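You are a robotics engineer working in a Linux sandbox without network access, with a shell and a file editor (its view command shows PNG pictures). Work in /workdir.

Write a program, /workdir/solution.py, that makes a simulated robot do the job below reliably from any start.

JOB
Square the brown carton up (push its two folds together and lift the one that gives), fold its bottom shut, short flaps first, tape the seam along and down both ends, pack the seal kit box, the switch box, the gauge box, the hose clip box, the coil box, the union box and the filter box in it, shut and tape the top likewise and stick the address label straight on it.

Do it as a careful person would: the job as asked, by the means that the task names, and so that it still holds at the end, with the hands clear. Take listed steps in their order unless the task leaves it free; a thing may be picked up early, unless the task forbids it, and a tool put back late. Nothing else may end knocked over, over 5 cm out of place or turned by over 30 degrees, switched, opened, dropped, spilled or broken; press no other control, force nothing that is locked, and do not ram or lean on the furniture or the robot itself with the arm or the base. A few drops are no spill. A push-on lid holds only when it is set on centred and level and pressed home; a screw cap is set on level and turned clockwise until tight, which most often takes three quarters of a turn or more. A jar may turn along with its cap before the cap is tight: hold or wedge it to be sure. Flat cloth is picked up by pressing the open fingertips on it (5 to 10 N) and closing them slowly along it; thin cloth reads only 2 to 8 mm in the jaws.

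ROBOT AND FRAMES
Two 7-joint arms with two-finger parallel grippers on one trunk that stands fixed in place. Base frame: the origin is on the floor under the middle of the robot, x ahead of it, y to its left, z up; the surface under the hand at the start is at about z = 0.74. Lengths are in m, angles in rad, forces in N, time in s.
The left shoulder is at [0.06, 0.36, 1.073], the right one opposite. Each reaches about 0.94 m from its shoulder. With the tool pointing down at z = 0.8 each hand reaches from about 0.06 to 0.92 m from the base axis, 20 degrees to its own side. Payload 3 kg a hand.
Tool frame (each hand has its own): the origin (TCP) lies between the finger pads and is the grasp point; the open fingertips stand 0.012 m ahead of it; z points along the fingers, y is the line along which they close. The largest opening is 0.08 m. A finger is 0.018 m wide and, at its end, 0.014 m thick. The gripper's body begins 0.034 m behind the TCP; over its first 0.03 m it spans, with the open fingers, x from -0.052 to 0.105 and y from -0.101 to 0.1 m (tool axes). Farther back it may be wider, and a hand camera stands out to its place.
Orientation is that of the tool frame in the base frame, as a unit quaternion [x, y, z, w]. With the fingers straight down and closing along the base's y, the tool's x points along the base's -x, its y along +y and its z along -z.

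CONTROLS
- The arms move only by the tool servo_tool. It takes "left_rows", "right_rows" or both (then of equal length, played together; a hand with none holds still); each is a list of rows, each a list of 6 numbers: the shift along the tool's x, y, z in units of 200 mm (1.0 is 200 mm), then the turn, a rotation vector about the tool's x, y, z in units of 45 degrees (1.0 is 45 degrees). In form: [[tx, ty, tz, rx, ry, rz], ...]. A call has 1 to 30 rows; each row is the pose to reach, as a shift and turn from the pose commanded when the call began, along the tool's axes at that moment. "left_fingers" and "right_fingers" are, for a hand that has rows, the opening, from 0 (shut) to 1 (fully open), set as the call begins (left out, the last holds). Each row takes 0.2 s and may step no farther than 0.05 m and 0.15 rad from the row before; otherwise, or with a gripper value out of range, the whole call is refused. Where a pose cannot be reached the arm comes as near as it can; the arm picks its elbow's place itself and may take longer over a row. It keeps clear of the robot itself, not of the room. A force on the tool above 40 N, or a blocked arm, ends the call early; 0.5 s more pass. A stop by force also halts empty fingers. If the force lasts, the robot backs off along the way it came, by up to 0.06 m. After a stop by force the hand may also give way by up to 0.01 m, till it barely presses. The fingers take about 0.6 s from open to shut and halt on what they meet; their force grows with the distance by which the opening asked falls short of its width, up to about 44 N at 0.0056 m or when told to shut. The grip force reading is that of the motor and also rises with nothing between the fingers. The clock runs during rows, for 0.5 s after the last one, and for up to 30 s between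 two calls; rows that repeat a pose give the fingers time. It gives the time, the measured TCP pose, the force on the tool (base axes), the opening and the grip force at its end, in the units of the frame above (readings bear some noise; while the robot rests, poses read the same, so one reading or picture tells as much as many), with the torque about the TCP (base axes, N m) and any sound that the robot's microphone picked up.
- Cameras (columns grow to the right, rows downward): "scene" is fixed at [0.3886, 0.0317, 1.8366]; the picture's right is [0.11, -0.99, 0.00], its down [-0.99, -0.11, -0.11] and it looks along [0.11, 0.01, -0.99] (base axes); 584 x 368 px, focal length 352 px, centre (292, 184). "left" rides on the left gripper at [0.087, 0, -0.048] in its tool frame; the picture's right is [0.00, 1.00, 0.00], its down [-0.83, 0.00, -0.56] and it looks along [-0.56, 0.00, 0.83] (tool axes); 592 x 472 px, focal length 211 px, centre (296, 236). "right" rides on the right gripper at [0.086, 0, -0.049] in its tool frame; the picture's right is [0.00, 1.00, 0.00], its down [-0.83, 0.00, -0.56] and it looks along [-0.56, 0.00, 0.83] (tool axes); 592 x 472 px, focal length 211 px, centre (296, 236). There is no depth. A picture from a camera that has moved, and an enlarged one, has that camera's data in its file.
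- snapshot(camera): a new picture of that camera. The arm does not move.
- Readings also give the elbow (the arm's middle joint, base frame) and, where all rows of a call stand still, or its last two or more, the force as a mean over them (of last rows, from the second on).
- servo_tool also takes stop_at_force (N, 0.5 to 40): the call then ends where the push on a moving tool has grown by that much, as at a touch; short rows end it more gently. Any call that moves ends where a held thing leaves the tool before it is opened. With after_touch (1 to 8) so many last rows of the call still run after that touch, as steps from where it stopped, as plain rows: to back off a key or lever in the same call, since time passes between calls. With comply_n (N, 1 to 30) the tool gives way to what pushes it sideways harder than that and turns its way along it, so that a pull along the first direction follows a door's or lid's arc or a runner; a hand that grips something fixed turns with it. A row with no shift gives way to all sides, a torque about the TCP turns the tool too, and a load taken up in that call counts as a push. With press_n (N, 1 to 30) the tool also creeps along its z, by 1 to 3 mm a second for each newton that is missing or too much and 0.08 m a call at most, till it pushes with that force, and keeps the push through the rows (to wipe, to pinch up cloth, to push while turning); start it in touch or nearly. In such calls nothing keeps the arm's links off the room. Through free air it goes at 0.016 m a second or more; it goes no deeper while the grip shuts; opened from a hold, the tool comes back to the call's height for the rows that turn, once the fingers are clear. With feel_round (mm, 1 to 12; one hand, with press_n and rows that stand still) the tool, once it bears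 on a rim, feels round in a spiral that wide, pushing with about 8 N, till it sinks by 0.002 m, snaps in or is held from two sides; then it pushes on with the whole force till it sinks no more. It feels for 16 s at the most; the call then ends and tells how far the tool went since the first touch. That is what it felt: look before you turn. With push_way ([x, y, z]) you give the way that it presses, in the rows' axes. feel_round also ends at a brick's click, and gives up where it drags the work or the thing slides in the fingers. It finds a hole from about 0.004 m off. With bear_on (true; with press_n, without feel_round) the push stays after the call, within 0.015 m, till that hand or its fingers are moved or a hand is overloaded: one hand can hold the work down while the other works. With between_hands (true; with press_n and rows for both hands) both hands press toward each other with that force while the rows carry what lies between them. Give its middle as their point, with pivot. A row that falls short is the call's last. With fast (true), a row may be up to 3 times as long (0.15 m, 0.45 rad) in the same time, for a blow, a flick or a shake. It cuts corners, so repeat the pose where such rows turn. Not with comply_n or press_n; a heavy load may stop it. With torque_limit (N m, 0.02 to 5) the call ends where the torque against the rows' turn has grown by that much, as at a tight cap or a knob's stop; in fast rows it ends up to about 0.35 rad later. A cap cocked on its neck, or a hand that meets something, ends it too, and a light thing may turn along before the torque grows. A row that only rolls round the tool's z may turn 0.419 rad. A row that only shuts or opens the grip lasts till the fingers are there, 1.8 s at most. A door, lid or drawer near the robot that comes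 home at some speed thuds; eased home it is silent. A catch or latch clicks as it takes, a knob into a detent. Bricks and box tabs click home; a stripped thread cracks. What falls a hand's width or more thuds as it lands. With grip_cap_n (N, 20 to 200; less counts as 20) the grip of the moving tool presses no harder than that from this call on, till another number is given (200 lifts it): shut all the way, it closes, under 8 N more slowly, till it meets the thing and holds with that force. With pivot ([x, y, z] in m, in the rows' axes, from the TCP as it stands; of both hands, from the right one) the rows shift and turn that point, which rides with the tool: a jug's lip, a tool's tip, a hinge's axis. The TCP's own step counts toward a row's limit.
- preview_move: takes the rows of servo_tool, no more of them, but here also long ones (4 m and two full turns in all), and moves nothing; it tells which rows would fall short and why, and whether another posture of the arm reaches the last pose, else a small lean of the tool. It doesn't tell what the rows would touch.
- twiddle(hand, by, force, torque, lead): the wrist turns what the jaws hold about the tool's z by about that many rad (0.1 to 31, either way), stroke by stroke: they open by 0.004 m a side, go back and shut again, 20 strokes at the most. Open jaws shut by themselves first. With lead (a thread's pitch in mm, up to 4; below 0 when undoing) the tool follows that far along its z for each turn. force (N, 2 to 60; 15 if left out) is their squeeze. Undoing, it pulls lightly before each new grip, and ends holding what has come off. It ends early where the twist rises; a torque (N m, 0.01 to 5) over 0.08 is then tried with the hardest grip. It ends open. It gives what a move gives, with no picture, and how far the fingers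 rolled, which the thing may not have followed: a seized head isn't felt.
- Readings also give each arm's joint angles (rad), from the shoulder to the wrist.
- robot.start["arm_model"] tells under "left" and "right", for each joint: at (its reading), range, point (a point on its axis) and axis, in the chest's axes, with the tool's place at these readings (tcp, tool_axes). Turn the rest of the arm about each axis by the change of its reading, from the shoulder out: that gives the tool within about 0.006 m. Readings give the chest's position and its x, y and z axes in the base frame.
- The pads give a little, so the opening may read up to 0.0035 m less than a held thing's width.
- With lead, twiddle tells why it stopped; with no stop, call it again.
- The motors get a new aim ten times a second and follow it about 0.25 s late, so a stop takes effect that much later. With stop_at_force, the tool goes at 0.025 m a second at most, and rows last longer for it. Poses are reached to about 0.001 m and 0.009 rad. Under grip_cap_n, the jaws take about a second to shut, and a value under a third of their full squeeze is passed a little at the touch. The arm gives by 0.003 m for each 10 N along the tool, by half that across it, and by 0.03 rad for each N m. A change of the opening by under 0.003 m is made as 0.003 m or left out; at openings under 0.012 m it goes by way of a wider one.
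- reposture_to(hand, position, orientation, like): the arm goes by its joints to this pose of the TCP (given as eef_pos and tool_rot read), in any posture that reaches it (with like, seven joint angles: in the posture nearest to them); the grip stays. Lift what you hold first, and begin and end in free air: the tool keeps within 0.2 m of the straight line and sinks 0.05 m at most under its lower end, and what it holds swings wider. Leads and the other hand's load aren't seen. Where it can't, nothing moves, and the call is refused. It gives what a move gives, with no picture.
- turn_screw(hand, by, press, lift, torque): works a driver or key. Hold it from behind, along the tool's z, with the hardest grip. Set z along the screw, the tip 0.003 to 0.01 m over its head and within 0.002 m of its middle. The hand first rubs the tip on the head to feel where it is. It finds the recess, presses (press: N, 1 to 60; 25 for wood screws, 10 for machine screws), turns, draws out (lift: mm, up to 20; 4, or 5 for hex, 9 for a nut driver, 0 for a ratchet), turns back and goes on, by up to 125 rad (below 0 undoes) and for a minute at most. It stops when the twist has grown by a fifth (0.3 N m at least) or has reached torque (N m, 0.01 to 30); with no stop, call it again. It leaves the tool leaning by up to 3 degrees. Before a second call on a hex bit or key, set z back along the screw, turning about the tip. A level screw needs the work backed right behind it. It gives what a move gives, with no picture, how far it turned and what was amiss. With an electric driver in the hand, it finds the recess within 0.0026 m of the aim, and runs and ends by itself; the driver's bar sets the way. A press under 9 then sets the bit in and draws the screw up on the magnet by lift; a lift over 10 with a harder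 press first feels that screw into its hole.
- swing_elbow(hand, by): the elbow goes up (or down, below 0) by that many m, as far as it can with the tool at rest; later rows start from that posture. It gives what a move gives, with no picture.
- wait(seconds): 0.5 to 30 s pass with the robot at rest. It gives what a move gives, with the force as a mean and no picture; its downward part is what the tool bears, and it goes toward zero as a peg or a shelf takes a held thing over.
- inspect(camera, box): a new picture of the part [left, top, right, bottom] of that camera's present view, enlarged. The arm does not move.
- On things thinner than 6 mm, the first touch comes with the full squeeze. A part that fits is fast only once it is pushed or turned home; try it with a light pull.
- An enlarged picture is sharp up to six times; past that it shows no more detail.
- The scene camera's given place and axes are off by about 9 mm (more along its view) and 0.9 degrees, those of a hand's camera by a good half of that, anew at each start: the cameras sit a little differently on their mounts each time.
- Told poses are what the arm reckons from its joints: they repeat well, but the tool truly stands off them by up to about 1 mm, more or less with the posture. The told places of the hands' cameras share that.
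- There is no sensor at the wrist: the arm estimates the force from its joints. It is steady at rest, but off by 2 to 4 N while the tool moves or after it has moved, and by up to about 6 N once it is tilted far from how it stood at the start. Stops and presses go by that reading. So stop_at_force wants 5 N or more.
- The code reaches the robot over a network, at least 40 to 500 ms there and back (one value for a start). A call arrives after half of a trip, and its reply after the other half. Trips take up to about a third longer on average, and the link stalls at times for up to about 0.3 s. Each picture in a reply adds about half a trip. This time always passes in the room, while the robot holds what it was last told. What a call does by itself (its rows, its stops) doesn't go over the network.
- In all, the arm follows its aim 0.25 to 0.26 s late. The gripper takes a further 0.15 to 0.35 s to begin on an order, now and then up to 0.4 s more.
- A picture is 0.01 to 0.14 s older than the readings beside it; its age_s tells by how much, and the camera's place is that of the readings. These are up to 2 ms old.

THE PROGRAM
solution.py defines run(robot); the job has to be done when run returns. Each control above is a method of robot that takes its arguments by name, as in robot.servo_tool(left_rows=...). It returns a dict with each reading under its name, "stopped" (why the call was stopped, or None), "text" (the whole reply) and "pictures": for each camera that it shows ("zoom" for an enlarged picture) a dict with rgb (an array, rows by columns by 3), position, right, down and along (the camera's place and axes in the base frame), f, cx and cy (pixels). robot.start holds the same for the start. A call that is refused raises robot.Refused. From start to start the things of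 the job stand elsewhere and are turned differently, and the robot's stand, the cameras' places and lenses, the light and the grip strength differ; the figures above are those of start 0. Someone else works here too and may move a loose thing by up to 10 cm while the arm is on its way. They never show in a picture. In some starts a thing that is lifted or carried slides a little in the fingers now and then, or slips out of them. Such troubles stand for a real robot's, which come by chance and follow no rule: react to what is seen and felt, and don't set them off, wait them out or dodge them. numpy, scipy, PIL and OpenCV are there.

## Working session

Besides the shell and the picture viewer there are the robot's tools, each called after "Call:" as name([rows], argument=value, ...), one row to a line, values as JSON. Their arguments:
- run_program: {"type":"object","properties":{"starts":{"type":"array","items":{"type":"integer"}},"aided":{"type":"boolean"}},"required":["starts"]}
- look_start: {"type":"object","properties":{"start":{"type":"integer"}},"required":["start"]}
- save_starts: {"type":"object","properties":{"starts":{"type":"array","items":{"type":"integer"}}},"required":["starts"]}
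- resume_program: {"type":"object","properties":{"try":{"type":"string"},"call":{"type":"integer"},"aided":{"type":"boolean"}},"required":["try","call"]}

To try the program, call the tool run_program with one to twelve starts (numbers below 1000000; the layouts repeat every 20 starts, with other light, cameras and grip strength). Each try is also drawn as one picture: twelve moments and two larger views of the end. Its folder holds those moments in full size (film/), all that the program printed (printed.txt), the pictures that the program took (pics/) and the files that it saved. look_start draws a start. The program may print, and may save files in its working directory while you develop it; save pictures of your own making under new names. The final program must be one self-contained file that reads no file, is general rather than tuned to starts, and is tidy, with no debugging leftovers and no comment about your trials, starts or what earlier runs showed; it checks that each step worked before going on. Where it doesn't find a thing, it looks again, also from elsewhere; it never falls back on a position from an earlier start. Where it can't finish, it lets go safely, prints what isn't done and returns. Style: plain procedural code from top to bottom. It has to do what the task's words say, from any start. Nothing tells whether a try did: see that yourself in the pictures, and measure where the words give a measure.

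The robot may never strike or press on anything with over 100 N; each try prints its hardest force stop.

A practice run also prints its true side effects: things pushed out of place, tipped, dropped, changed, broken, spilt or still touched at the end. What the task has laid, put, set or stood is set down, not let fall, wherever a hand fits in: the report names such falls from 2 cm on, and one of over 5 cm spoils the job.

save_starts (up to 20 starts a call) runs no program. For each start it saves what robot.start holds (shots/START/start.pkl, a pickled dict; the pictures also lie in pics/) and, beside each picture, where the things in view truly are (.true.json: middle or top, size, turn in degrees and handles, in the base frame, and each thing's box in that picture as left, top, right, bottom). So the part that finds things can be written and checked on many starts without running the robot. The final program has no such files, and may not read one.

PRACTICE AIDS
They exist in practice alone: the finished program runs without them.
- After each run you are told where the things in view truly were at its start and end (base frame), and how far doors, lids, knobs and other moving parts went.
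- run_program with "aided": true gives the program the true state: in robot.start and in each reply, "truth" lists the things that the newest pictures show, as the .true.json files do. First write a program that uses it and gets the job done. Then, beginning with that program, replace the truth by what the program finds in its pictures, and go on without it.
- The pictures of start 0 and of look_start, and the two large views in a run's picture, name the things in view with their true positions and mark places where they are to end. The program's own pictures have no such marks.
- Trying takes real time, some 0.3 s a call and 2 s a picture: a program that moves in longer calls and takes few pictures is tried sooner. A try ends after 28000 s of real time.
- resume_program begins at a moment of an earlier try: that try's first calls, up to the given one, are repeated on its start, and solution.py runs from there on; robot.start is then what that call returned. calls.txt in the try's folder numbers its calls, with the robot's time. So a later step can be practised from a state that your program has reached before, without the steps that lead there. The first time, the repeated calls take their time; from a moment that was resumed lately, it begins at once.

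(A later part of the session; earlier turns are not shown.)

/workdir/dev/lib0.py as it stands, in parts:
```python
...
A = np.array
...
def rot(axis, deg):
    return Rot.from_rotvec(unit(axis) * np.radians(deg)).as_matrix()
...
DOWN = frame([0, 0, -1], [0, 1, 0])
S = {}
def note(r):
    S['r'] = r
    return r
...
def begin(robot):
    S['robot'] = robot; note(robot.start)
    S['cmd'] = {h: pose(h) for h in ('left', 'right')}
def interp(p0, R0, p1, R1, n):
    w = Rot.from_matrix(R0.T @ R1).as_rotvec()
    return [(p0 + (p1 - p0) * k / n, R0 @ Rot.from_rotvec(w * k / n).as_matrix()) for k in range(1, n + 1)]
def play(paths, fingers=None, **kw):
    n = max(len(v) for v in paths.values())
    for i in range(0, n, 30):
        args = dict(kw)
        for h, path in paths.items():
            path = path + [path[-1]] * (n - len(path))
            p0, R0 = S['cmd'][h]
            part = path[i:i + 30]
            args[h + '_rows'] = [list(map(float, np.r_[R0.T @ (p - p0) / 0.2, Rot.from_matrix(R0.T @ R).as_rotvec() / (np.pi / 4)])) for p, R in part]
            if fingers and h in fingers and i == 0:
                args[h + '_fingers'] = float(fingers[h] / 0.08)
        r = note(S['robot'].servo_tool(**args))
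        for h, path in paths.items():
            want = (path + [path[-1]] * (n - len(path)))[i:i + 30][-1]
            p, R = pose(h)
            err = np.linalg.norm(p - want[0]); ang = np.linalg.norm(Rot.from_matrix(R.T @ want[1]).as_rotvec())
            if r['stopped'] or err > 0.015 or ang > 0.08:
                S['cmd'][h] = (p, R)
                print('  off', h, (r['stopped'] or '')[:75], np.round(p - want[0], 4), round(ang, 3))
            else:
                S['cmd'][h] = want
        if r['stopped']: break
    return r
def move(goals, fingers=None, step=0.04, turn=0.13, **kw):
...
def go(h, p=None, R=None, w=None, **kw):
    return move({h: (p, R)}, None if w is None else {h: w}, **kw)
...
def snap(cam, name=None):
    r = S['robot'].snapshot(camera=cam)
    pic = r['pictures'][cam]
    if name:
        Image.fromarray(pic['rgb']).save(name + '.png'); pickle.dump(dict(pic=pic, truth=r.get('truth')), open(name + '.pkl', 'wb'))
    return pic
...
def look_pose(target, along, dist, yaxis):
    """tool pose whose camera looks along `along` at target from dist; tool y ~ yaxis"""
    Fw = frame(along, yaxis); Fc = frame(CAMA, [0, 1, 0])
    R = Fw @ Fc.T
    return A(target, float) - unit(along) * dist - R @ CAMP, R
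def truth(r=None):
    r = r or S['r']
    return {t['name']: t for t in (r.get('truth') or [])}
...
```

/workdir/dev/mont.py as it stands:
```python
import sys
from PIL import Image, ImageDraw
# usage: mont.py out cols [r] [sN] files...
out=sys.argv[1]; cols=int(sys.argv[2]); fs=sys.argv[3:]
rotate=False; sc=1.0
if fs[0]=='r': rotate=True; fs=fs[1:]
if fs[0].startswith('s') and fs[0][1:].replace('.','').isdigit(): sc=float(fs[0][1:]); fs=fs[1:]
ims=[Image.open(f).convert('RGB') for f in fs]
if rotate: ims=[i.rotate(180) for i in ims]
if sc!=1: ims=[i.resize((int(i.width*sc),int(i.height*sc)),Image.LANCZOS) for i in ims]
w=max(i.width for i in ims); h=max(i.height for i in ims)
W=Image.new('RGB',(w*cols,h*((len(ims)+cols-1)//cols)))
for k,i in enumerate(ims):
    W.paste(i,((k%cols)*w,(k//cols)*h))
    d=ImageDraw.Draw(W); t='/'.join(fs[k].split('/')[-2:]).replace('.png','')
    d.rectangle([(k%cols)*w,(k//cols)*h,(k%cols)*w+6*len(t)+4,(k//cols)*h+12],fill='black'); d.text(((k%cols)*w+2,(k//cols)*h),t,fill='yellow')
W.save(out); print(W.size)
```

View /workdir/start0/pics/000_scene.png

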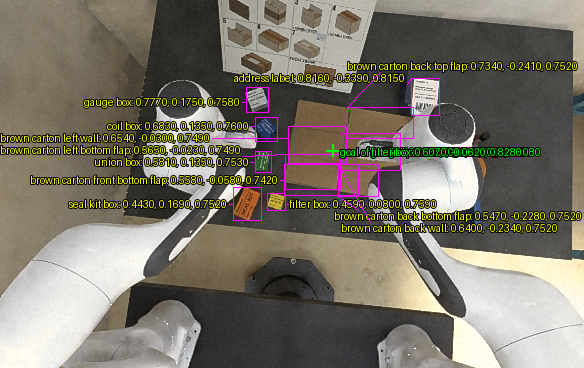

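```bash
cd /workdir; python - <<'E'
s=open('dev/lib0.py').read()
s=s.replace('''def play(paths, fingers=None, **kw):
    n = max(len(v) for v in paths.values())
''','''def play(paths, fingers=None, **kw):
    n = max(len(v) for v in paths.values())
    paths = {h: list(v) + [v[-1]] * (n - len(v)) for h, v in paths.items()}
    fine = {h: [] for h in paths}; last = dict(S['cmd'])
    for k in range(n):
        m = 1
        for h in paths:
            (p0, R0), (p, R) = last[h], paths[h][k]
            m = max(m, int(np.ceil(np.linalg.norm(p - p0) / 0.048)), int(np.ceil(np.linalg.norm(Rot.from_matrix(R0.T @ R).as_rotvec()) / 0.145)))
        for h in paths:
            fine[h] += interp(*last[h], *paths[h][k], m); last[h] = paths[h][k]
    paths = fine
    n = max(len(v) for v in paths.values())
''')
open('dev/lib0.py','w').write(s)
E
cat > dev/p5.py <<'E'
def st(tag):
    r=S['r']; T=truth(); c=T.get('brown carton')
    w=[T[n]['now'] for n in ('brown carton left wall','brown carton right wall') if n in T]+[round(180-T[n]['now'],1) for n in ('brown carton back wall',) if n in T]
    print(tag,'t',r['t'],'L',r['left_ft_force'],'R',r['right_ft_force'],c and (c['centre'],c['yaw'],c['tilt']),w[:1])
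sin=lambda a:np.sin(np.radians(a)); cos=lambda a:np.cos(np.radians(a))
def run(robot):
    begin(robot)
    snap('scene')
    yl = -0.115+0.12; yr = -0.115-0.29; x=0.56
    def body(a,tilt,down):
        R=rot([1,0,0],-tilt)@DOWN
        return A([x, yr+0.0895+0.17*(cos(86)-cos(a)), 0.747+0.17*sin(a)-down])-R@A([0,0.095,-0.034]),R
    tl=lambda a:np.interp(a,[100,125],[28,35]); dn=lambda a:np.interp(a,[100,140],[0.013,0.005])
    S['cmd']['right']=body(115,tl(115),dn(115))
    for a0,a1 in [(115,125),(125,130),(130,133)]:
        play({'right':[body(a,tl(a),dn(a)) for a in np.linspace(a0,a1,6)[1:]]+[body(a1,tl(a1),dn(a1))]*2}); st(a1)
    for k in range(2):
        note(robot.wait(seconds=5)); st('hold')
    for a0,a1 in [(133,120),(120,105),(105,90),(90,80),(80,70)]:
        play({'right':[body(a,35,0.004) for a in np.linspace(a0,a1,6)[1:]]+[body(a1,35,0.004)]*2}); st(a1)
    go('right', S['cmd']['right'][0]+[0,-0.03,0.03],step=0.004); st('free')
    go('right', S['cmd']['right'][0]+[0,-0.1,0.1]); st('free')
    note(robot.wait(seconds=10)); st('wait')
    snap('scene','s61'); st('')
E
cat dev/lib0.py dev/p5.py > solution.py
```

```text
(no output)
```

Call:
resume_program(try="014_start15", call=15, aided=true)

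```text
start 15: the program ran to its end; ended at 67 s after 15 calls; force stops 0; side effects: none; picture: runs/015_start15/film.png
truly, at the start (base frame, m): brown carton middle [0.56, -0.115, 0.742], turned -90.0 degrees; seal kit box middle [0.443, 0.269, 0.752], turned -68.0 degrees; brown carton inside top [0.515, -0.115, 0.828], turned -90.0 degrees; switch box middle [0.666, 0.285, 0.754], turned -169.0 degrees; gauge box middle [0.53, 0.206, 0.758], turned 104.0 degrees; hose clip box middle [0.724, 0.108, 0.755], turned -52.0 degrees; coil box middle [0.743, 0.205, 0.76], turned 144.0 degrees; union box middle [0.534, 0.112, 0.753], turned -128.0 degrees; filter box middle [0.737, 0.017, 0.759], turned 18.0 degrees; address label middle [0.79, -0.4, 0.815], turned -90.0 degrees; brown carton back wall middle [0.56, -0.285, 0.752], turned to 178.0 degrees (shut 90.0, open 0.0); brown carton back bottom flap middle [0.466, -0.285, 0.752], turned to 0.0 degrees (shut 90.0, open 0.0); brown carton back top flap middle [0.654, -0.285, 0.752], turned to 0.0 degrees (shut 90.0, open 0.0); brown carton front bottom flap middle [0.466, -0.115, 0.742], turned to 0.0 degrees (shut 90.0, open 0.0); brown carton left wall middle [0.56, -0.08, 0.749], turned to 2.0 degrees (shut 90.0, open 0.0); brown carton left bottom flap middle [0.47, -0.08, 0.749], turned to 0.0 degrees (shut 90.0, open 0.0)
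truly, at the end (base frame, m): brown carton middle [0.56, -0.278, 0.742], turned -91.0 degrees; seal kit box middle [0.443, 0.269, 0.752], turned -68.0 degrees; switch box middle [0.666, 0.285, 0.754], turned -169.0 degrees; gauge box middle [0.53, 0.206, 0.758], turned 104.0 degrees; hose clip box middle [0.724, 0.108, 0.755], turned -52.0 degrees; coil box middle [0.743, 0.205, 0.76], turned 144.0 degrees; union box middle [0.534, 0.112, 0.753], turned -128.0 degrees; filter box middle [0.737, 0.017, 0.759], turned 18.0 degrees; address label middle [0.79, -0.4, 0.815], turned -90.0 degrees; brown carton right wall middle [0.558, -0.428, 0.823], turned to 70.1 degrees (shut 90.0, open 0.0); brown carton back wall middle [0.559, -0.335, 0.905], turned to 109.9 degrees (shut 90.0, open 0.0); blue tape gun middle [0.579, -0.552, 0.769], turned 5.0 degrees; brown carton right top flap middle [0.648, -0.429, 0.823], turned to 0.0 degrees (shut 90.0, open 0.0); brown carton right bottom flap middle [0.468, -0.427, 0.823], turned to 0.0 degrees (shut 90.0, open 0.0); brown carton back top flap middle [0.653, -0.336, 0.905], turned to 0.0 degrees (shut 90.0, open 0.0); brown carton back bottom flap middle [0.466, -0.334, 0.905], turned to 0.0 degrees (shut 90.0, open 0.0)
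truly, parts that move: brown carton back wall turns from 90 (shut) to 0 (open) degrees: 178 at the start, 45.1 to 178 on the way, 109.9 at the end; brown carton back bottom flap turns from 90 (shut) to 0 (open) degrees: 0 at the start, 0 to 0 on the way, 0 at the end; brown carton back top flap turns from 90 (shut) to 0 (open) degrees: 0 at the start, 0 to 0 on the way, 0 at the end; brown carton front bottom flap turns from 90 (shut) to 0 (open) degrees: 0 at the start, 0 to 0 on the way, 0 at the end; brown carton left wall turns from 90 (shut) to 0 (open) degrees: 2 at the start, 2 to 113.8 on the way, 113.8 at the end; brown carton left bottom flap turns from 90 (shut) to 0 (open) degrees: 0 at the start, 0 to 0 on the way, 0 at the end; brown carton left top flap turns from 90 (shut) to 0 (open) degrees: 0 at the start, 0 to 0 on the way, 0 at the end; brown carton front top flap turns from 90 (shut) to 0 (open) degrees: 0 at the start, 0 to 0.2 on the way, 0.2 at the end
125 t 27.5 L [0.3, 1.9, -0.9] R [-0.9, 1.7, 5.2] ([0.56, -0.276, 0.742], -91.0, 0) [126.6]
130 t 29.5 L [0.4, 2.0, -0.9] R [-1.4, 1.1, 2.4] ([0.56, -0.278, 0.742], -91.0, 0) [131.9]
133 t 31.5 L [0.3, 1.9, -0.9] R [-1.5, -0.5, 0.6] ([0.56, -0.278, 0.742], -91.0, 0) [134.9]
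hold t 37.0 L [0.2, 1.8, -0.9] R [-1.6, -0.7, 0.7] ([0.56, -0.278, 0.742], -91.0, 0) [134.9]
hold t 42.6 L [0.3, 1.8, -0.9] R [-1.5, -0.7, 0.7] ([0.56, -0.278, 0.742], -91.0, 0) [134.9]
120 t 44.6 L [0.6, 2.1, -0.4] R [-0.7, 1.5, -0.6] ([0.56, -0.278, 0.742], -91.0, 0) [120.8]
105 t 46.6 L [0.7, 2.0, -0.3] R [-0.2, 2.2, 1.6] ([0.56, -0.278, 0.742], -91.0, 0) [106.0]
90 t 48.5 L [0.7, 2.1, -0.3] R [-3.1, 2.2, 3.6] ([0.56, -0.278, 0.742], -91.0, 0) [90.9]
80 t 50.5 L [0.7, 2.1, -0.3] R [-3.7, 3.5, 5.5] ([0.56, -0.278, 0.742], -91.0, 0) [80.8]
70 t 52.5 L [0.6, 2.1, -0.4] R [-2.9, -0.2, 6.1] ([0.56, -0.278, 0.742], -91.0, 0) [70.7]
free t 55.3 L [0.7, 2.0, -0.4] R [-0.4, 2.5, -0.5] ([0.56, -0.278, 0.742], -91.0, 0) [70.1]
free t 56.6 L [0.5, 2.1, -0.6] R [-2.5, 0.7, -1.3] ([0.56, -0.278, 0.742], -91.0, 0) [70.1]
wait t 67.2 L [0.3, 2.1, -0.6] R [-2.3, 0.5, -1.0] ([0.56, -0.278, 0.742], -91.0, 0) [70.1]
 t 67.2 L [0.3, 2.1, -0.6] R [-2.3, 0.5, -1.0] ([0.56, -0.278, 0.742], -91.0, 0) [70.1]
```

```bash
cd /workdir
ls runs/003_start6 runs/004_start6
```

```text
runs/003_start6:
calls.txt
film
film.png
gun0.pkl
gun0.png
gun1.pkl
gun1.png
gun2.pkl
gun2.png
lab0.pkl
lab0.png
lab1.pkl
lab1.png
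leaf.pkl
leaf.png
leaf1.pkl
leaf1.png
leaf2.pkl
leaf2.png
leaf3.pkl
leaf3.png
leaf4.pkl
leaf4.png
pics
printed.txt
solution.py

runs/004_start6:
c0.pkl
c0.png
c1.pkl
c1.png
c2.pkl
c2.png
calls.txt
cz0.pkl
cz0.png
cz1.pkl
cz1.png
cz2.pkl
cz2.png
film
film.png
g0.pkl
g0.png
g1.pkl
g1.png
g2.pkl
g2.png
g3.pkl
g3.png
g4.pkl
g4.png
g5.pkl
g5.png
g6.pkl
g6.png
g7.pkl
g7.png
g8.pkl
g8.png
gz0.pkl
gz0.png
gz1.pkl
gz1.png
gz2.pkl
gz2.png
gz3.pkl
gz3.png
gz4.pkl
gz4.png
gz5.pkl
gz5.png
gz6.pkl
gz6.png
gz7.pkl
gz7.png
gz8.pkl
gz8.png
leaf.pkl
leaf.png
leaf1.pkl
leaf1.png
leaf2.pkl
leaf2.png
pics
printed.txt
solution.py
```

```bash
cd /workdir; python dev/mont.py /tmp/m.png 3 runs/004_start6/gz{0,1,2,3,4,5,6,7,8}.png; python dev/mont.py /tmp/m2.png 2 r runs/004_start6/leaf1.png runs/004_start6/leaf2.png
```

```text
(1776, 1416)
(1184, 472)
```

View /tmp/m.png

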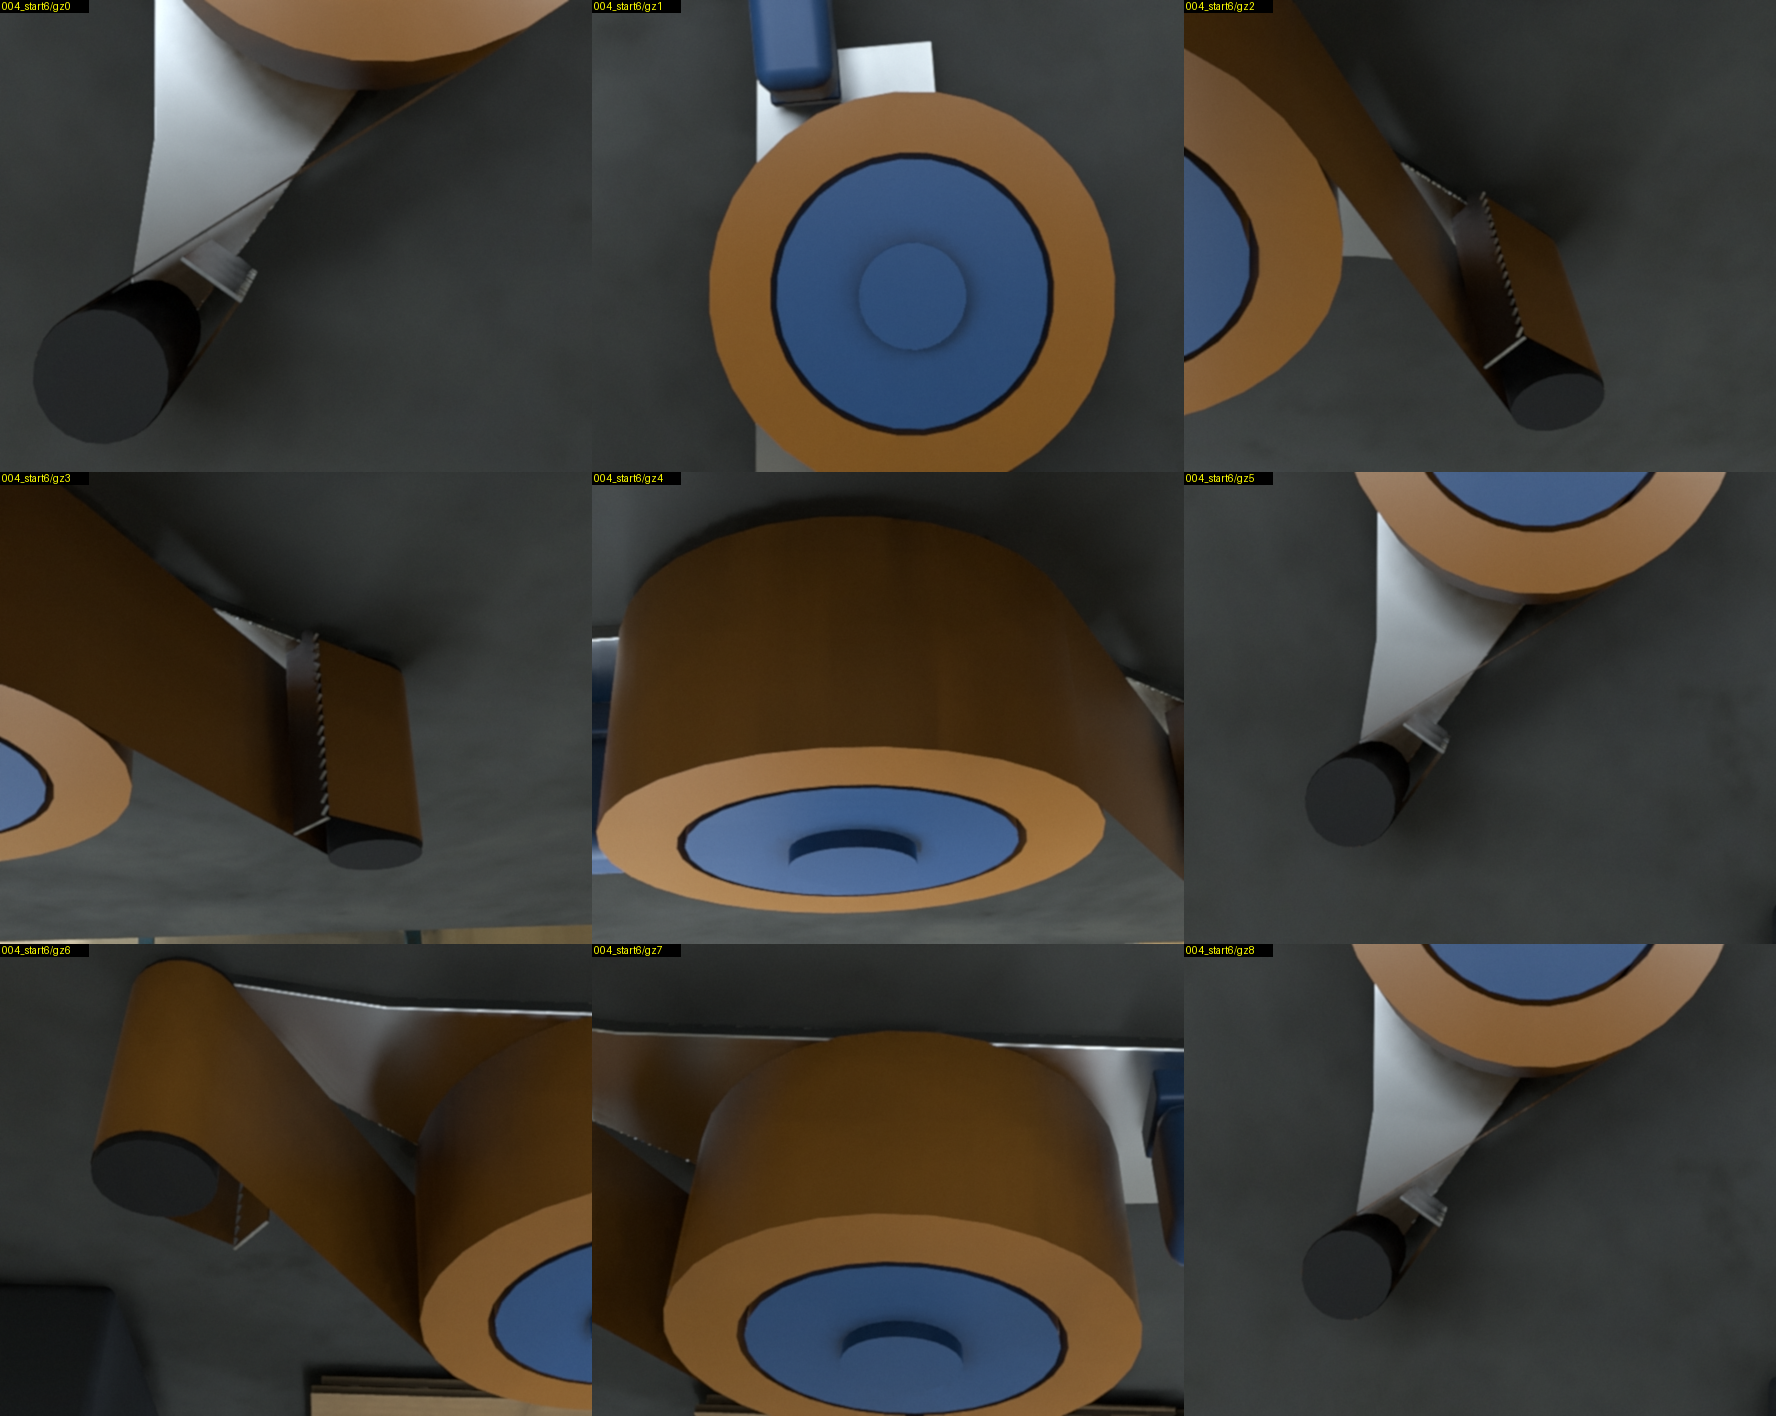

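View /tmp/m2.png

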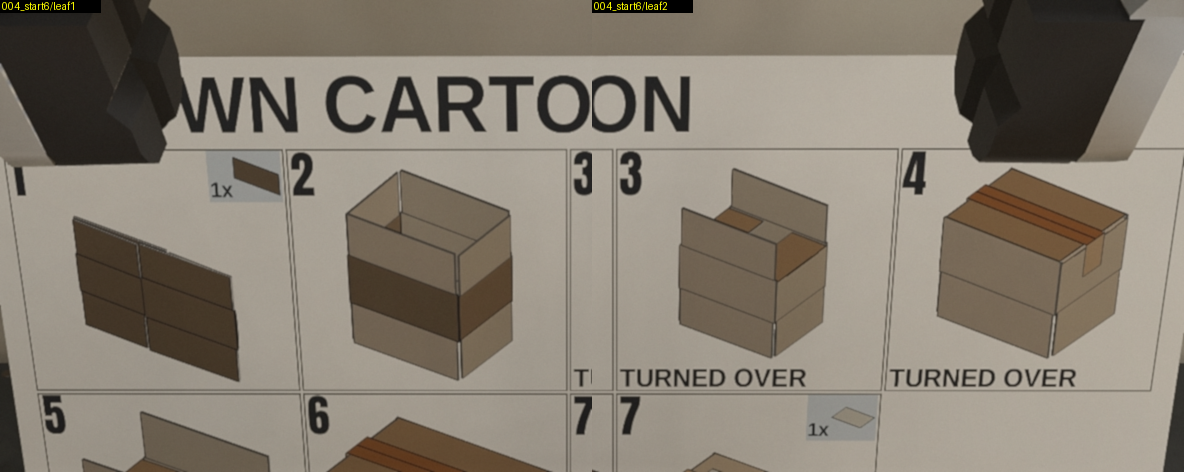

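```bash
cd /workdir; cat > dev/tri.py <<'E'
import pickle, numpy as np
def load(f): return pickle.load(open(f,'rb'))['pic']
def ray(pic,u,v):
    d=np.array(pic['along'])+np.array(pic['right'])*(u-pic['cx'])/pic['f']+np.array(pic['down'])*(v-pic['cy'])/pic['f']
    return np.array(pic['position']),d/np.linalg.norm(d)
def tri(obs):
    M=np.zeros((3,3));b=np.zeros(3);rs=[]
    for f,u,v in obs:
        o,d=ray(load(f) if isinstance(f,str) else f,u,v);Q=np.eye(3)-np.outer(d,d);M+=Q;b+=Q@o;rs.append((o,Q))
    P=np.linalg.solve(M,b)
    return P.round(4),[round(float(np.linalg.norm(Q@(P-o))),4) for o,Q in rs]
def onz(f,u,v,z):
    o,d=ray(load(f) if isinstance(f,str) else f,u,v);return (o+d*(z-o[2])/d[2]).round(4)
E
python - <<'E'
import sys; sys.path.insert(0,'dev')
from tri import *
g=lambda k:'runs/004_start6/gz%d.pkl'%k
print('roller',tri([(g(0),100,376),(g(2),373,402),(g(3),374,382),(g(5),166,330),(g(6),155,230)]))
print('teeth',tri([(g(0),241,300),(g(2),341,338),(g(3),328,346),(g(5),256,282),(g(6),235,304)]))
print('back',tri([(g(0),182,258),(g(2),301,367),(g(3),295,362),(g(5),220,254),(g(6),268,278)]))
print('roll',tri([(g(1),320,294),(g(4),260,370),(g(7),312,388)]))
for z in (0.794,):
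  for k,pts in [(0,[(100,376),(33,376),(167,376),(241,300),(182,258)]),(5,[(166,330),(121,330),(256,282),(220,254)]),(1,[(320,294),(118,294),(523,294),(320,92),(163,0),(240,0),(165,88),(240,88)])]:
    print(k,[onz(g(k),u,v,z) for u,v in pts])
E
python dev/mont.py /tmp/m.png 3 r runs/003_start6/gun{0,1,2}.png runs/004_start6/g{0,1,5}.png
```

```text
roller (array([ 0.7216, -0.4938,  0.7937]), [0.0005, 0.0021, 0.0024, 0.001, 0.0029])
teeth (array([ 0.709 , -0.4698,  0.7931]), [0.0004, 0.0022, 0.0026, 0.0016, 0.0031])
back (array([ 0.7017, -0.4794,  0.7932]), [0.0006, 0.0024, 0.0025, 0.0014, 0.0032])
roll (array([ 0.6134, -0.4449,  0.7893]), [0.0001, 0.0026, 0.0025])
0 [array([ 0.7221, -0.4937,  0.794 ]), array([ 0.722, -0.505,  0.794]), array([ 0.7221, -0.4823,  0.794 ]), array([ 0.7093, -0.4697,  0.794 ]), array([ 0.7021, -0.4796,  0.794 ])]
5 [array([ 0.7225, -0.4942,  0.794 ]), array([ 0.7225, -0.5058,  0.794 ]), array([ 0.7101, -0.4708,  0.794 ]), array([ 0.7028, -0.48  ,  0.794 ])]
1 [array([ 0.613 , -0.4449,  0.794 ]), array([ 0.6128, -0.4966,  0.794 ]), array([ 0.6132, -0.3931,  0.794 ]), array([ 0.5616, -0.4448,  0.794 ]), array([ 0.5383, -0.4844,  0.794 ]), array([ 0.5383, -0.4649,  0.794 ]), array([ 0.5604, -0.4841,  0.794 ]), array([ 0.5605, -0.4651,  0.794 ])]
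(1776, 944)
```

View /tmp/m.png

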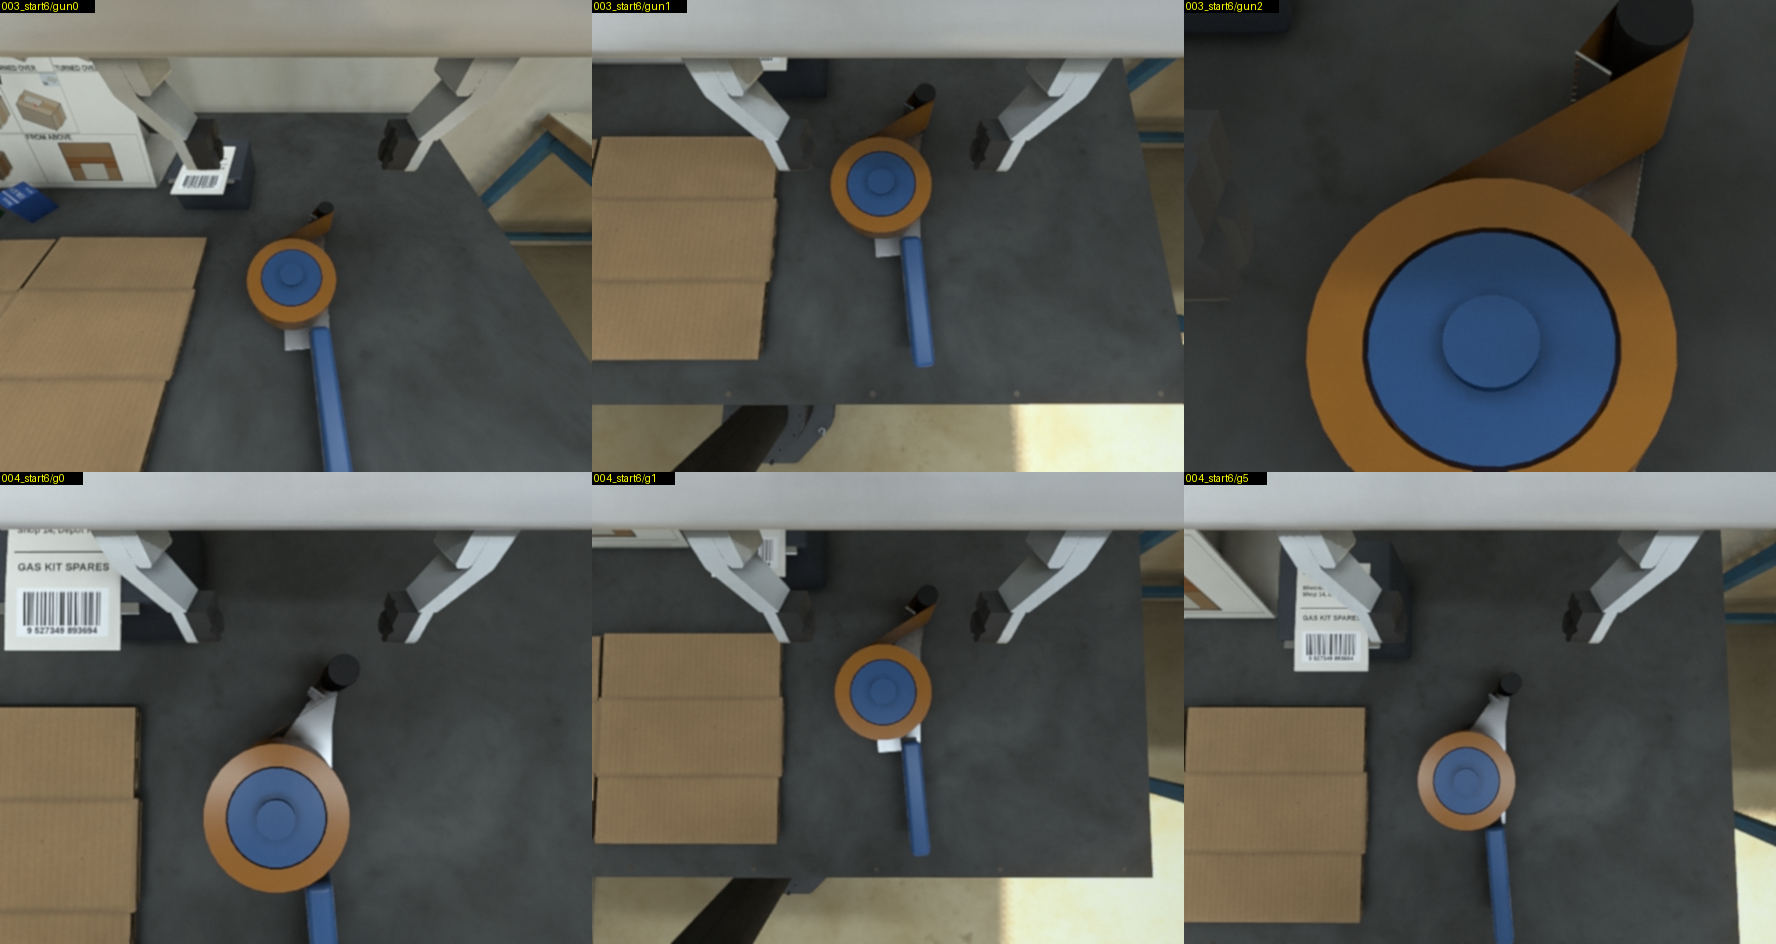

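```bash
cd /workdir
python - <<'E'
import pickle
s=pickle.load(open('shots/6/start.pkl','rb'))
print(s.keys())
import json
print(json.dumps(s['arm_model'],indent=0).replace('\n',''))
print(s['text'][:3000])
E
```

```text
dict_keys(['stopped', 'text', 't', 'left_eef_pos', 'left_tool_rot', 'left_ft_force', 'left_wrist_torque', 'left_gripper_width', 'left_grasp_force', 'left_joint angles', 'left_elbow', 'right_eef_pos', 'right_tool_rot', 'right_ft_force', 'right_wrist_torque', 'right_gripper_width', 'right_grasp_force', 'right_joint angles', 'right_elbow', 'chest position', 'chest axes', 'pictures', 'arm_model'])
{"left": {"at": [-0.03351,-0.09582,-0.00227,2.36021,-0.00105,0.87598,-0.03595],"range": [[-2.86234,2.86234],[-1.72788,1.72788],[-2.86234,2.86234],[0.10472,3.03687],[-2.86234,2.86234],[-0.57596,3.12414],[-3.64774,2.07694]],"point": [[0.06,0.36,0.0],[0.06,0.36,0.0],[0.0298,0.359,0.3146],[0.1119,0.3619,0.3224],[0.4597,0.3743,0.1404],[0.4597,0.3743,0.1404],[0.5477,0.3775,0.0335]],"axis": [[0.0,0.0,-1.0],[-0.0335,0.9994,0.0],[0.0956,0.0032,-0.9954],[-0.0357,0.9994,-0.0002],[-0.7684,-0.0273,0.6393],[-0.0351,0.9994,0.0006],[-0.0011,-0.0006,1.0]],"slides": [false,false,false,false,false,false,false],"tcp": [0.5478,0.3775,-0.0665],"tool_axes": [[-1.0,0.0008,-0.0011],[0.0008,1.0,0.0006],[0.0011,0.0006,-1.0]]},"right": {"at": [0.16982,0.06562,0.08657,1.96262,-0.00733,1.11387,0.26005],"range": [[-2.86234,2.86234],[-1.72788,1.72788],[-2.86234,2.86234],[0.10472,3.03687],[-2.86234,2.86234],[-0.57596,3.12414],[-3.64774,2.07694]],"point": [[0.06,-0.36,0.0],[0.06,-0.36,0.0],[0.0804,-0.3565,0.3153],[0.16,-0.3356,0.3099],[0.5285,-0.2386,0.2145],[0.5285,-0.2386,0.2145],[0.6135,-0.2161,0.1074]],"axis": [[0.0,0.0,1.0],[-0.169,0.9856,0.0],[0.0646,0.0111,0.9979],[-0.2533,0.9674,0.0057],[0.8674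,0.2297,-0.4414],[-0.2565,0.9666,-0.0009],[-0.0001,-0.001,-1.0]],"slides": [false,false,false,false,false,false,false],"tcp": [0.6135,-0.2162,0.0074],"tool_axes": [[-1.0,0.0006,0.0001],[0.0006,1.0,-0.001],[-0.0001,-0.001,-1.0]]}}
t: 0.0
left_eef_pos: [0.5476, 0.3775, 1.0068]
left_tool_rot: [0.0, 1.0, 0.0, 0.001]
left_ft_force: [0.0, 0.0, 0.0]
left_wrist_torque: [0.0, 0.0, 0.0]
left_gripper_width: 0.0801
left_grasp_force: 0.0
left_joint angles: [-0.033, -0.096, -0.002, 2.36, -0.002, 0.876, -0.037]
left_elbow: [0.1119, 0.3623, 1.395]
right_eef_pos: [0.6137, -0.216, 1.0804]
right_tool_rot: [0.0, 1.0, -0.001, 0.0]
right_ft_force: [0.0, 0.0, 0.0]
right_wrist_torque: [0.0, 0.0, 0.0]
right_gripper_width: 0.0801
right_grasp_force: 0.1
right_joint angles: [0.169, 0.066, 0.087, 1.962, -0.007, 1.114, 0.26]
right_elbow: [0.1599, -0.3361, 1.3828]
chest position: [0.0, -0.0, 1.0732]
chest axes: [[1.0, 0.0004, 0.0], [-0.0004, 1.0, 0.0], [0.0, 0.0, 1.0]]
```

```bash
cd /workdir; cat > dev/kin.py <<'E'
import numpy as np, pickle
from scipy.spatial.transform import Rotation as Rot
A=np.array
_s=pickle.load(open('/workdir/shots/6/start.pkl','rb'))
MODEL=_s['arm_model']; CHEST=A(_s['chest position'])
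def rod(a,t):
    K=A([[0,-a[2],a[1]],[a[2],0,-a[0]],[-a[1],a[0],0]]); return np.eye(3)+np.sin(t)*K+(1-np.cos(t))*K@K
M={}
for h in MODEL:
    m=MODEL[h]; ax=A(m['axis']); ax=ax/np.linalg.norm(ax,axis=1)[:,None]
    M[h]=(A(m['at']),A(m['range']),A(m['point'])+CHEST,ax,A(m['tcp'])+CHEST,Rot.from_matrix(A(m['tool_axes']).T).as_matrix())
def fk(h,q):
    at,rng,pt,ax,tcp,T=M[h]
    R=np.eye(3); t=np.zeros(3); P=[];W=[]
    for i in range(7):
        P.append(R@pt[i]+t); W.append(R@ax[i])
        Ri=rod(ax[i],q[i]-at[i]); t=t+R@(pt[i]-Ri@pt[i]); R=R@Ri
    p=R@tcp+t; P=A(P);W=A(W)
    return p,R@T,np.vstack([np.cross(W,p-P).T,W.T]),P
def ik(h,p,R,q0,it=60,center=0.0):
    rng=M[h][1]; q=A(q0,float); mid=rng.mean(1)
    for k in range(it):
        pc,Rc,J,_=fk(h,q)
        e=np.r_[p-pc,0.3*Rot.from_matrix(R@Rc.T).as_rotvec()]; J=J*A([1,1,1,.3,.3,.3])[:,None]
        if np.linalg.norm(e)<2e-4 and not center: break
        Ji=J.T@np.linalg.inv(J@J.T+1e-4*np.eye(6))
        dq=Ji@e
        if center:
            x=(q-mid)/(rng[:,1]-rng[:,0])*2
            dq=dq-(np.eye(7)-Ji@J)@(center*x**5)*(k<it-8)
        n=np.abs(dq).max()
        if n>0.3: dq*=0.3/n
        q=np.clip(q+dq,rng[:,0],rng[:,1])
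    pc,Rc,J,_=fk(h,q)
    return q,np.linalg.norm(p-pc)+0.3*np.linalg.norm(Rot.from_matrix(R@Rc.T).as_rotvec())
def margin(h,q):
    rng=M[h][1]; return np.minimum(q-rng[:,0],rng[:,1]-q)
def unit(v):
    v = A(v, float); return v / np.linalg.norm(v)
def rot(axis, deg):
    return Rot.from_rotvec(unit(axis) * np.radians(deg)).as_matrix()
def frame(z, y):
    z = unit(z); y = A(y, float); y = unit(y - z * (y @ z))
    return np.column_stack([np.cross(y, z), y, z])
DOWN = frame([0, 0, -1], [0, 1, 0])
def follow(h,q,poses,n=12,center=0.3):
    out=[]
    for p,R in poses:
        p0,R0,_,_=fk(h,q); w=Rot.from_matrix(R0.T@R).as_rotvec(); worst=0
        for k in range(1,n+1):
            q,e=ik(h,p0+(A(p)-p0)*k/n,R0@Rot.from_rotvec(w*k/n).as_matrix(),q,it=14,center=center); worst=max(worst,e)
        out.append((q.copy(),worst))
    return out
E
python - <<'E'
import sys; sys.path.insert(0,'dev')
from kin import *
np.set_printoptions(precision=2,suppress=True,linewidth=150)
h='right'; q=M[h][0]
def gunpose(roller,t,theta,n=A([0,0,1.]),ug=0.055):
    th=np.radians(theta); t=A(t,float)
    u=-(t*np.cos(th)+n*np.sin(th)); v=-t*np.sin(th)+n*np.cos(th); w=np.cross(u,v)
    return A(roller)-(0.2327-ug)*u+0.0364*v, np.column_stack([-u,v,-w])
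for name,t,c in [('travel -x',[-1,0,0],[0.56,-0.05]),('travel +y',[0,1,0],[0.6,-0.05]),('travel +y far',[0,1,0],[0.68,-0.05]),('diag',unit([-1,1,0]),[0.58,-0.05])]:
  for top in (0.927,0.84):
    t=A(t,float); C=A([c[0],c[1],top])
    P=[gunpose(C-0.135*t+[0,0,0.1],t,80),gunpose(C-0.135*t-[0,0,0.05],t,110),gunpose(C-0.135*t,t,100),gunpose(C,t,80),gunpose(C+0.135*t,t,60),gunpose(C+0.135*t-[0,0,0.05],t,45)]
    print(name,top)
    for (qq,e),(p,R) in zip(follow(h,q,P),P): print('  ',p,qq,round(e,3),'margin',margin(h,qq).min().round(2),'elbow',fk(h,qq)[3][3])
E
```

```text
travel -x 0.927
   [ 0.7  -0.05  1.21] [-0.01  0.37  0.23  1.66  1.59  1.35  0.94] 0.0 margin 1.14 elbow [ 0.25 -0.34  1.34]
   [ 0.79 -0.05  1.03] [-0.05  0.9   0.33  1.26  1.44  1.3   1.36] 0.0 margin 0.72 elbow [ 0.36 -0.35  1.21]
   [ 0.76 -0.05  1.1 ] [-0.14  0.72  0.43  1.43  1.43  1.26  1.21] 0.0 margin 0.87 elbow [ 0.33 -0.36  1.26]
   [ 0.56 -0.05  1.11] [-0.42  0.15  0.67  2.21  1.68  1.33  0.61] 0.0 margin 0.82 elbow [ 0.18 -0.36  1.38]
   [ 0.37 -0.05  1.1 ] [-0.14 -0.46  0.51  2.82  1.95  1.51  0.23] 0.0 margin 0.22 elbow [-0.01 -0.31  1.39]
   [ 0.33 -0.05  1.03] [ 0.26 -0.31  0.17  2.93  1.97  1.41 -0.29] 0.0 margin 0.11 elbow [ 0.04 -0.35  1.4 ]
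travel -x 0.84
   [ 0.7  -0.05  1.12] [-0.03  0.47  0.26  1.71  1.59  1.34  0.78] 0.0 margin 1.26 elbow [ 0.27 -0.35  1.32]
   [ 0.79 -0.05  0.94] [-0.04  1.06  0.33  1.2   1.42  1.3   1.26] 0.0 margin 0.67 elbow [ 0.37 -0.35  1.16]
   [ 0.76 -0.05  1.01] [-0.12  0.85  0.41  1.42  1.43  1.26  1.09] 0.0 margin 0.87 elbow [ 0.35 -0.36  1.22]
   [ 0.56 -0.05  1.02] [-0.42  0.37  0.68  2.21  1.63  1.25  0.43] 0.0 margin 0.83 elbow [ 0.24 -0.38  1.34]
   [ 0.37 -0.05  1.01] [-0.43 -0.18  0.8   2.81  1.95  1.52 -0.05] 0.0 margin 0.23 elbow [ 0.08 -0.31  1.39]
   [ 0.33 -0.05  0.94] [-0.36  0.09  0.74  2.85  1.93  1.43 -0.6 ] 0.0 margin 0.18 elbow [ 0.16 -0.34  1.38]
travel +y 0.927
   [ 0.6  -0.19  1.21] [-1.1  -1.2   1.31  2.28  2.86  0.28  1.21] 0.066 margin 0.0 elbow [ 0.   -0.07  1.21]
   [ 0.6  -0.28  1.03] [-1.23 -1.62  1.67  2.55  2.86  0.65  1.9 ] 0.145 margin 0.0 elbow [ 0.03 -0.04  1.05]
   [ 0.6  -0.25  1.1 ] [-1.2  -1.63  1.53  2.49  2.86  0.56  1.88] 0.057 margin 0.0 elbow [ 0.02 -0.04  1.06]
   [ 0.6  -0.05  1.11] [-1.15 -1.57  1.56  2.03  2.81  0.04  1.72] 0.019 margin 0.05 elbow [ 0.01 -0.04  1.07]
   [0.6  0.14 1.1 ] [-1.48 -1.31  1.95  1.21  2.38 -0.58  1.5 ] 0.009 margin 0.0 elbow [ 0.11 -0.04  1.12]
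   [0.6  0.18 1.03] [-1.69 -1.47  2.09  0.76  2.42 -0.58  1.16] 0.127 margin 0.0 elbow [ 0.17 -0.05  1.06]
travel +y 0.84
   [ 0.6  -0.19  1.12] [-0.07 -0.24  0.46  2.57  2.86  0.82 -0.44] 0.313 margin 0.0 elbow [ 0.06 -0.32  1.4 ]
   [ 0.6  -0.28  0.94] [-0.68  0.26  0.85  2.68  2.86  1.31  0.12] 0.207 margin 0.0 elbow [ 0.2  -0.4   1.36]
   [ 0.6  -0.25  1.01] [-1.47  1.63  1.39  2.64  2.86  1.19 -1.36] 0.037 margin 0.0 elbow [ 0.17 -0.66  1.04]
   [ 0.6  -0.05  1.02] [-0.82  1.73  1.46  2.44  2.86  1.62 -1.82] 0.047 margin 0.0 elbow [ 0.33 -0.53  1.01]
   [0.6  0.14 1.01] [-0.19  1.73  1.54  1.94  2.86  1.74 -2.15] 0.072 margin 0.0 elbow [ 0.38 -0.34  1.02]
   [0.6  0.18 0.94] [-0.05  1.73  1.45  1.75  2.86  1.72 -2.28] 0.077 margin 0.0 elbow [ 0.37 -0.29  1.01]
travel +y far 0.927
   [ 0.68 -0.19  1.21] [-0.15 -0.1   0.44  2.18  2.86  0.58 -0.61] 0.28 margin 0.0 elbow [ 0.11 -0.33  1.4 ]
   [ 0.68 -0.28  1.03] [-0.47  0.14  0.63  2.41  2.86  0.98  0.16] 0.197 margin 0.0 elbow [ 0.18 -0.37  1.38]
   [ 0.68 -0.25  1.1 ] [-0.66  0.01  0.87  2.36  2.86  0.82 -0.04] 0.223 margin 0.0 elbow [ 0.14 -0.34  1.39]
   [ 0.68 -0.05  1.11] [-0.72  1.73  1.69  2.22  2.86  1.46 -1.99] 0.315 margin 0.0 elbow [ 0.35 -0.51  1.03]
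   [0.68 0.14 1.1 ] [-0.13  1.73  1.76  1.72  2.86  1.54 -2.31] 0.101 margin 0.0 elbow [ 0.38 -0.32  1.04]
   [0.68 0.18 1.03] [-0.02  1.73  1.65  1.55  2.86  1.52 -2.43] 0.087 margin 0.0 elbow [ 0.37 -0.28  1.03]
travel +y far 0.84
   [ 0.68 -0.19  1.12] [ 0.19  0.    0.14  2.32  2.86  0.81 -0.51] 0.287 margin 0.0 elbow [ 0.14 -0.33  1.39]
   [ 0.68 -0.28  0.94] [-1.28  1.41  1.29  2.36  2.86  1.09 -0.86] 0.124 margin 0.0 elbow [ 0.23 -0.64  1.1 ]
   [ 0.68 -0.25  1.01] [-1.3   1.64  1.44  2.38  2.86  1.09 -1.35] 0.05 margin 0.0 elbow [ 0.22 -0.64  1.04]
   [ 0.68 -0.05  1.02] [-0.76  1.73  1.51  2.2   2.86  1.44 -1.82] 0.068 margin 0.0 elbow [ 0.34 -0.51  1.02]
   [0.68 0.14 1.01] [-0.16  1.73  1.59  1.7   2.86  1.54 -2.14] 0.084 margin 0.0 elbow [ 0.38 -0.33  1.03]
   [0.68 0.18 0.94] [-0.    1.73  1.5   1.5   2.86  1.51 -2.27] 0.087 margin 0.0 elbow [ 0.37 -0.28  1.02]
diag 0.927
   [ 0.68 -0.15  1.21] [ 0.13 -0.04  0.11  2.13  2.26  0.74  0.56] 0.0 margin 0.6 elbow [ 0.13 -0.34  1.39]
   [ 0.74 -0.21  1.03] [-0.19  0.38  0.28  2.04  2.23  0.98  0.83] 0.0 margin 0.63 elbow [ 0.25 -0.37  1.34]
   [ 0.72 -0.19  1.1 ] [-0.61  0.28  0.77  2.08  2.21  0.82  0.67] 0.0 margin 0.65 elbow [ 0.21 -0.4   1.36]
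   [ 0.58 -0.05  1.11] [-0.55 -0.12  1.01  2.39  2.7   0.84  0.24] 0.0 margin 0.17 elbow [ 0.1  -0.3   1.39]
   [0.44 0.09 1.1 ] [-0.61 -1.09  1.48  2.44  2.86  0.71  0.57] 0.105 margin 0.0 elbow [-0.12 -0.13  1.22]
   [0.41 0.12 1.03] [-0.56 -1.73  1.67  2.38  2.86  0.61  0.97] 0.111 margin 0.0 elbow [-0.16 -0.12  1.02]
diag 0.84
   [ 0.68 -0.15  1.12] [0.06 0.07 0.16 2.21 2.36 0.87 0.38] 0.0 margin 0.5 elbow [ 0.16 -0.34  1.38]
   [ 0.74 -0.21  0.94] [-0.44  0.62  0.54  1.99  2.18  0.96  0.62] 0.0 margin 0.68 elbow [ 0.3  -0.43  1.29]
   [ 0.72 -0.19  1.01] [-0.89  0.73  1.11  2.04  2.13  0.65  0.3 ] 0.0 margin 0.73 elbow [ 0.27 -0.5   1.28]
   [ 0.58 -0.05  1.02] [-0.89  0.53  1.33  2.38  2.68  0.81 -0.39] 0.0 margin 0.18 elbow [ 0.23 -0.45  1.34]
   [0.44 0.09 1.01] [-0.72  1.41  1.44  2.5   2.86  1.   -1.84] 0.059 margin 0.0 elbow [ 0.35 -0.51  1.11]
   [0.41 0.12 0.94] [-0.54  1.39  1.27  2.47  2.86  1.16 -1.99] 0.008 margin 0.0 elbow [ 0.37 -0.45  1.11]
```

```bash
cd /workdir; cat >> dev/lib0.py <<'E'
sin=lambda a:np.sin(np.radians(a)); cos=lambda a:np.cos(np.radians(a))
def gunpose(roller,t,theta,n=A([0,0,1.]),ug=0.055):
    t=unit(t)
    u=-(t*cos(theta)+n*sin(theta)); v=-t*sin(theta)+n*cos(theta); w=np.cross(u,v)
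    return A(roller)-(0.2327-ug)*u+0.0364*v, np.column_stack([-u,v,-w])
def hb(h,tag=''):
    r=S['r']; print(tag,'t=%.1f'%r['t'],(r['stopped'] or '')[:60],r[h+'_eef_pos'],'F',r[h+'_ft_force'],'T',r[h+'_wrist_torque'],'w',r[h+'_gripper_width'],'g',r[h+'_grasp_force'],[v for k, v in r.items() if 'sound' in k] or '')
def tprint(*names):
    for n,t in truth().items():
        if any(k in n for k in names): print('   ',{k:v for k,v in t.items() if k not in('box',)})
E
cat > dev/p6.py <<'E'
def run(robot):
    begin(robot)
    H=A([0.487,-0.478,0.769]); u=A([cos(5),sin(5),0]); R=rot([0,0,1],5)@DOWN
    G=H+0.055*u+[0,0,-0.002]
    go('right',G+[0,0,0.08],R,0.045); hb('right','above')
    go('right',G+[0,0,0.01],step=0.02); go('right',G,step=0.003); hb('right','at')
    go('right',G,w=0); go('right',G); hb('right','shut')
    go('right',G+[0,0,0.05],step=0.01); note(robot.wait(seconds=0.5)); hb('right','lift'); snap('right','a0'); tprint('gun','tape')
    go('right',G+[0,0,0.25]); hb('right','up')
    lp,lR=look_pose([0.58,-0.08,0.78],[0,-1,-0.45],0.22,[1,0,0])
    p,R=gunpose([0.66,-0.08,0.86],[-1,0,0],75)
    move({'right':(p,R),'left':(lp,lR)}); note(robot.wait(seconds=0.5)); hb('right','nose down'); hb('left')
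    snap('left','a1'); tprint('gun','tape')
    go('right',*gunpose([0.66,-0.08,0.785],[-1,0,0],75)); hb('right','near')
    go('right',*gunpose([0.66,-0.08,0.75],[-1,0,0],75),step=0.003,stop_at_force=6); hb('right','touch'); print(S['r']['text'])
    snap('left','a2'); tprint('gun','tape')
E
cat dev/lib0.py dev/p6.py > solution.py
```

```text
(no output)
```

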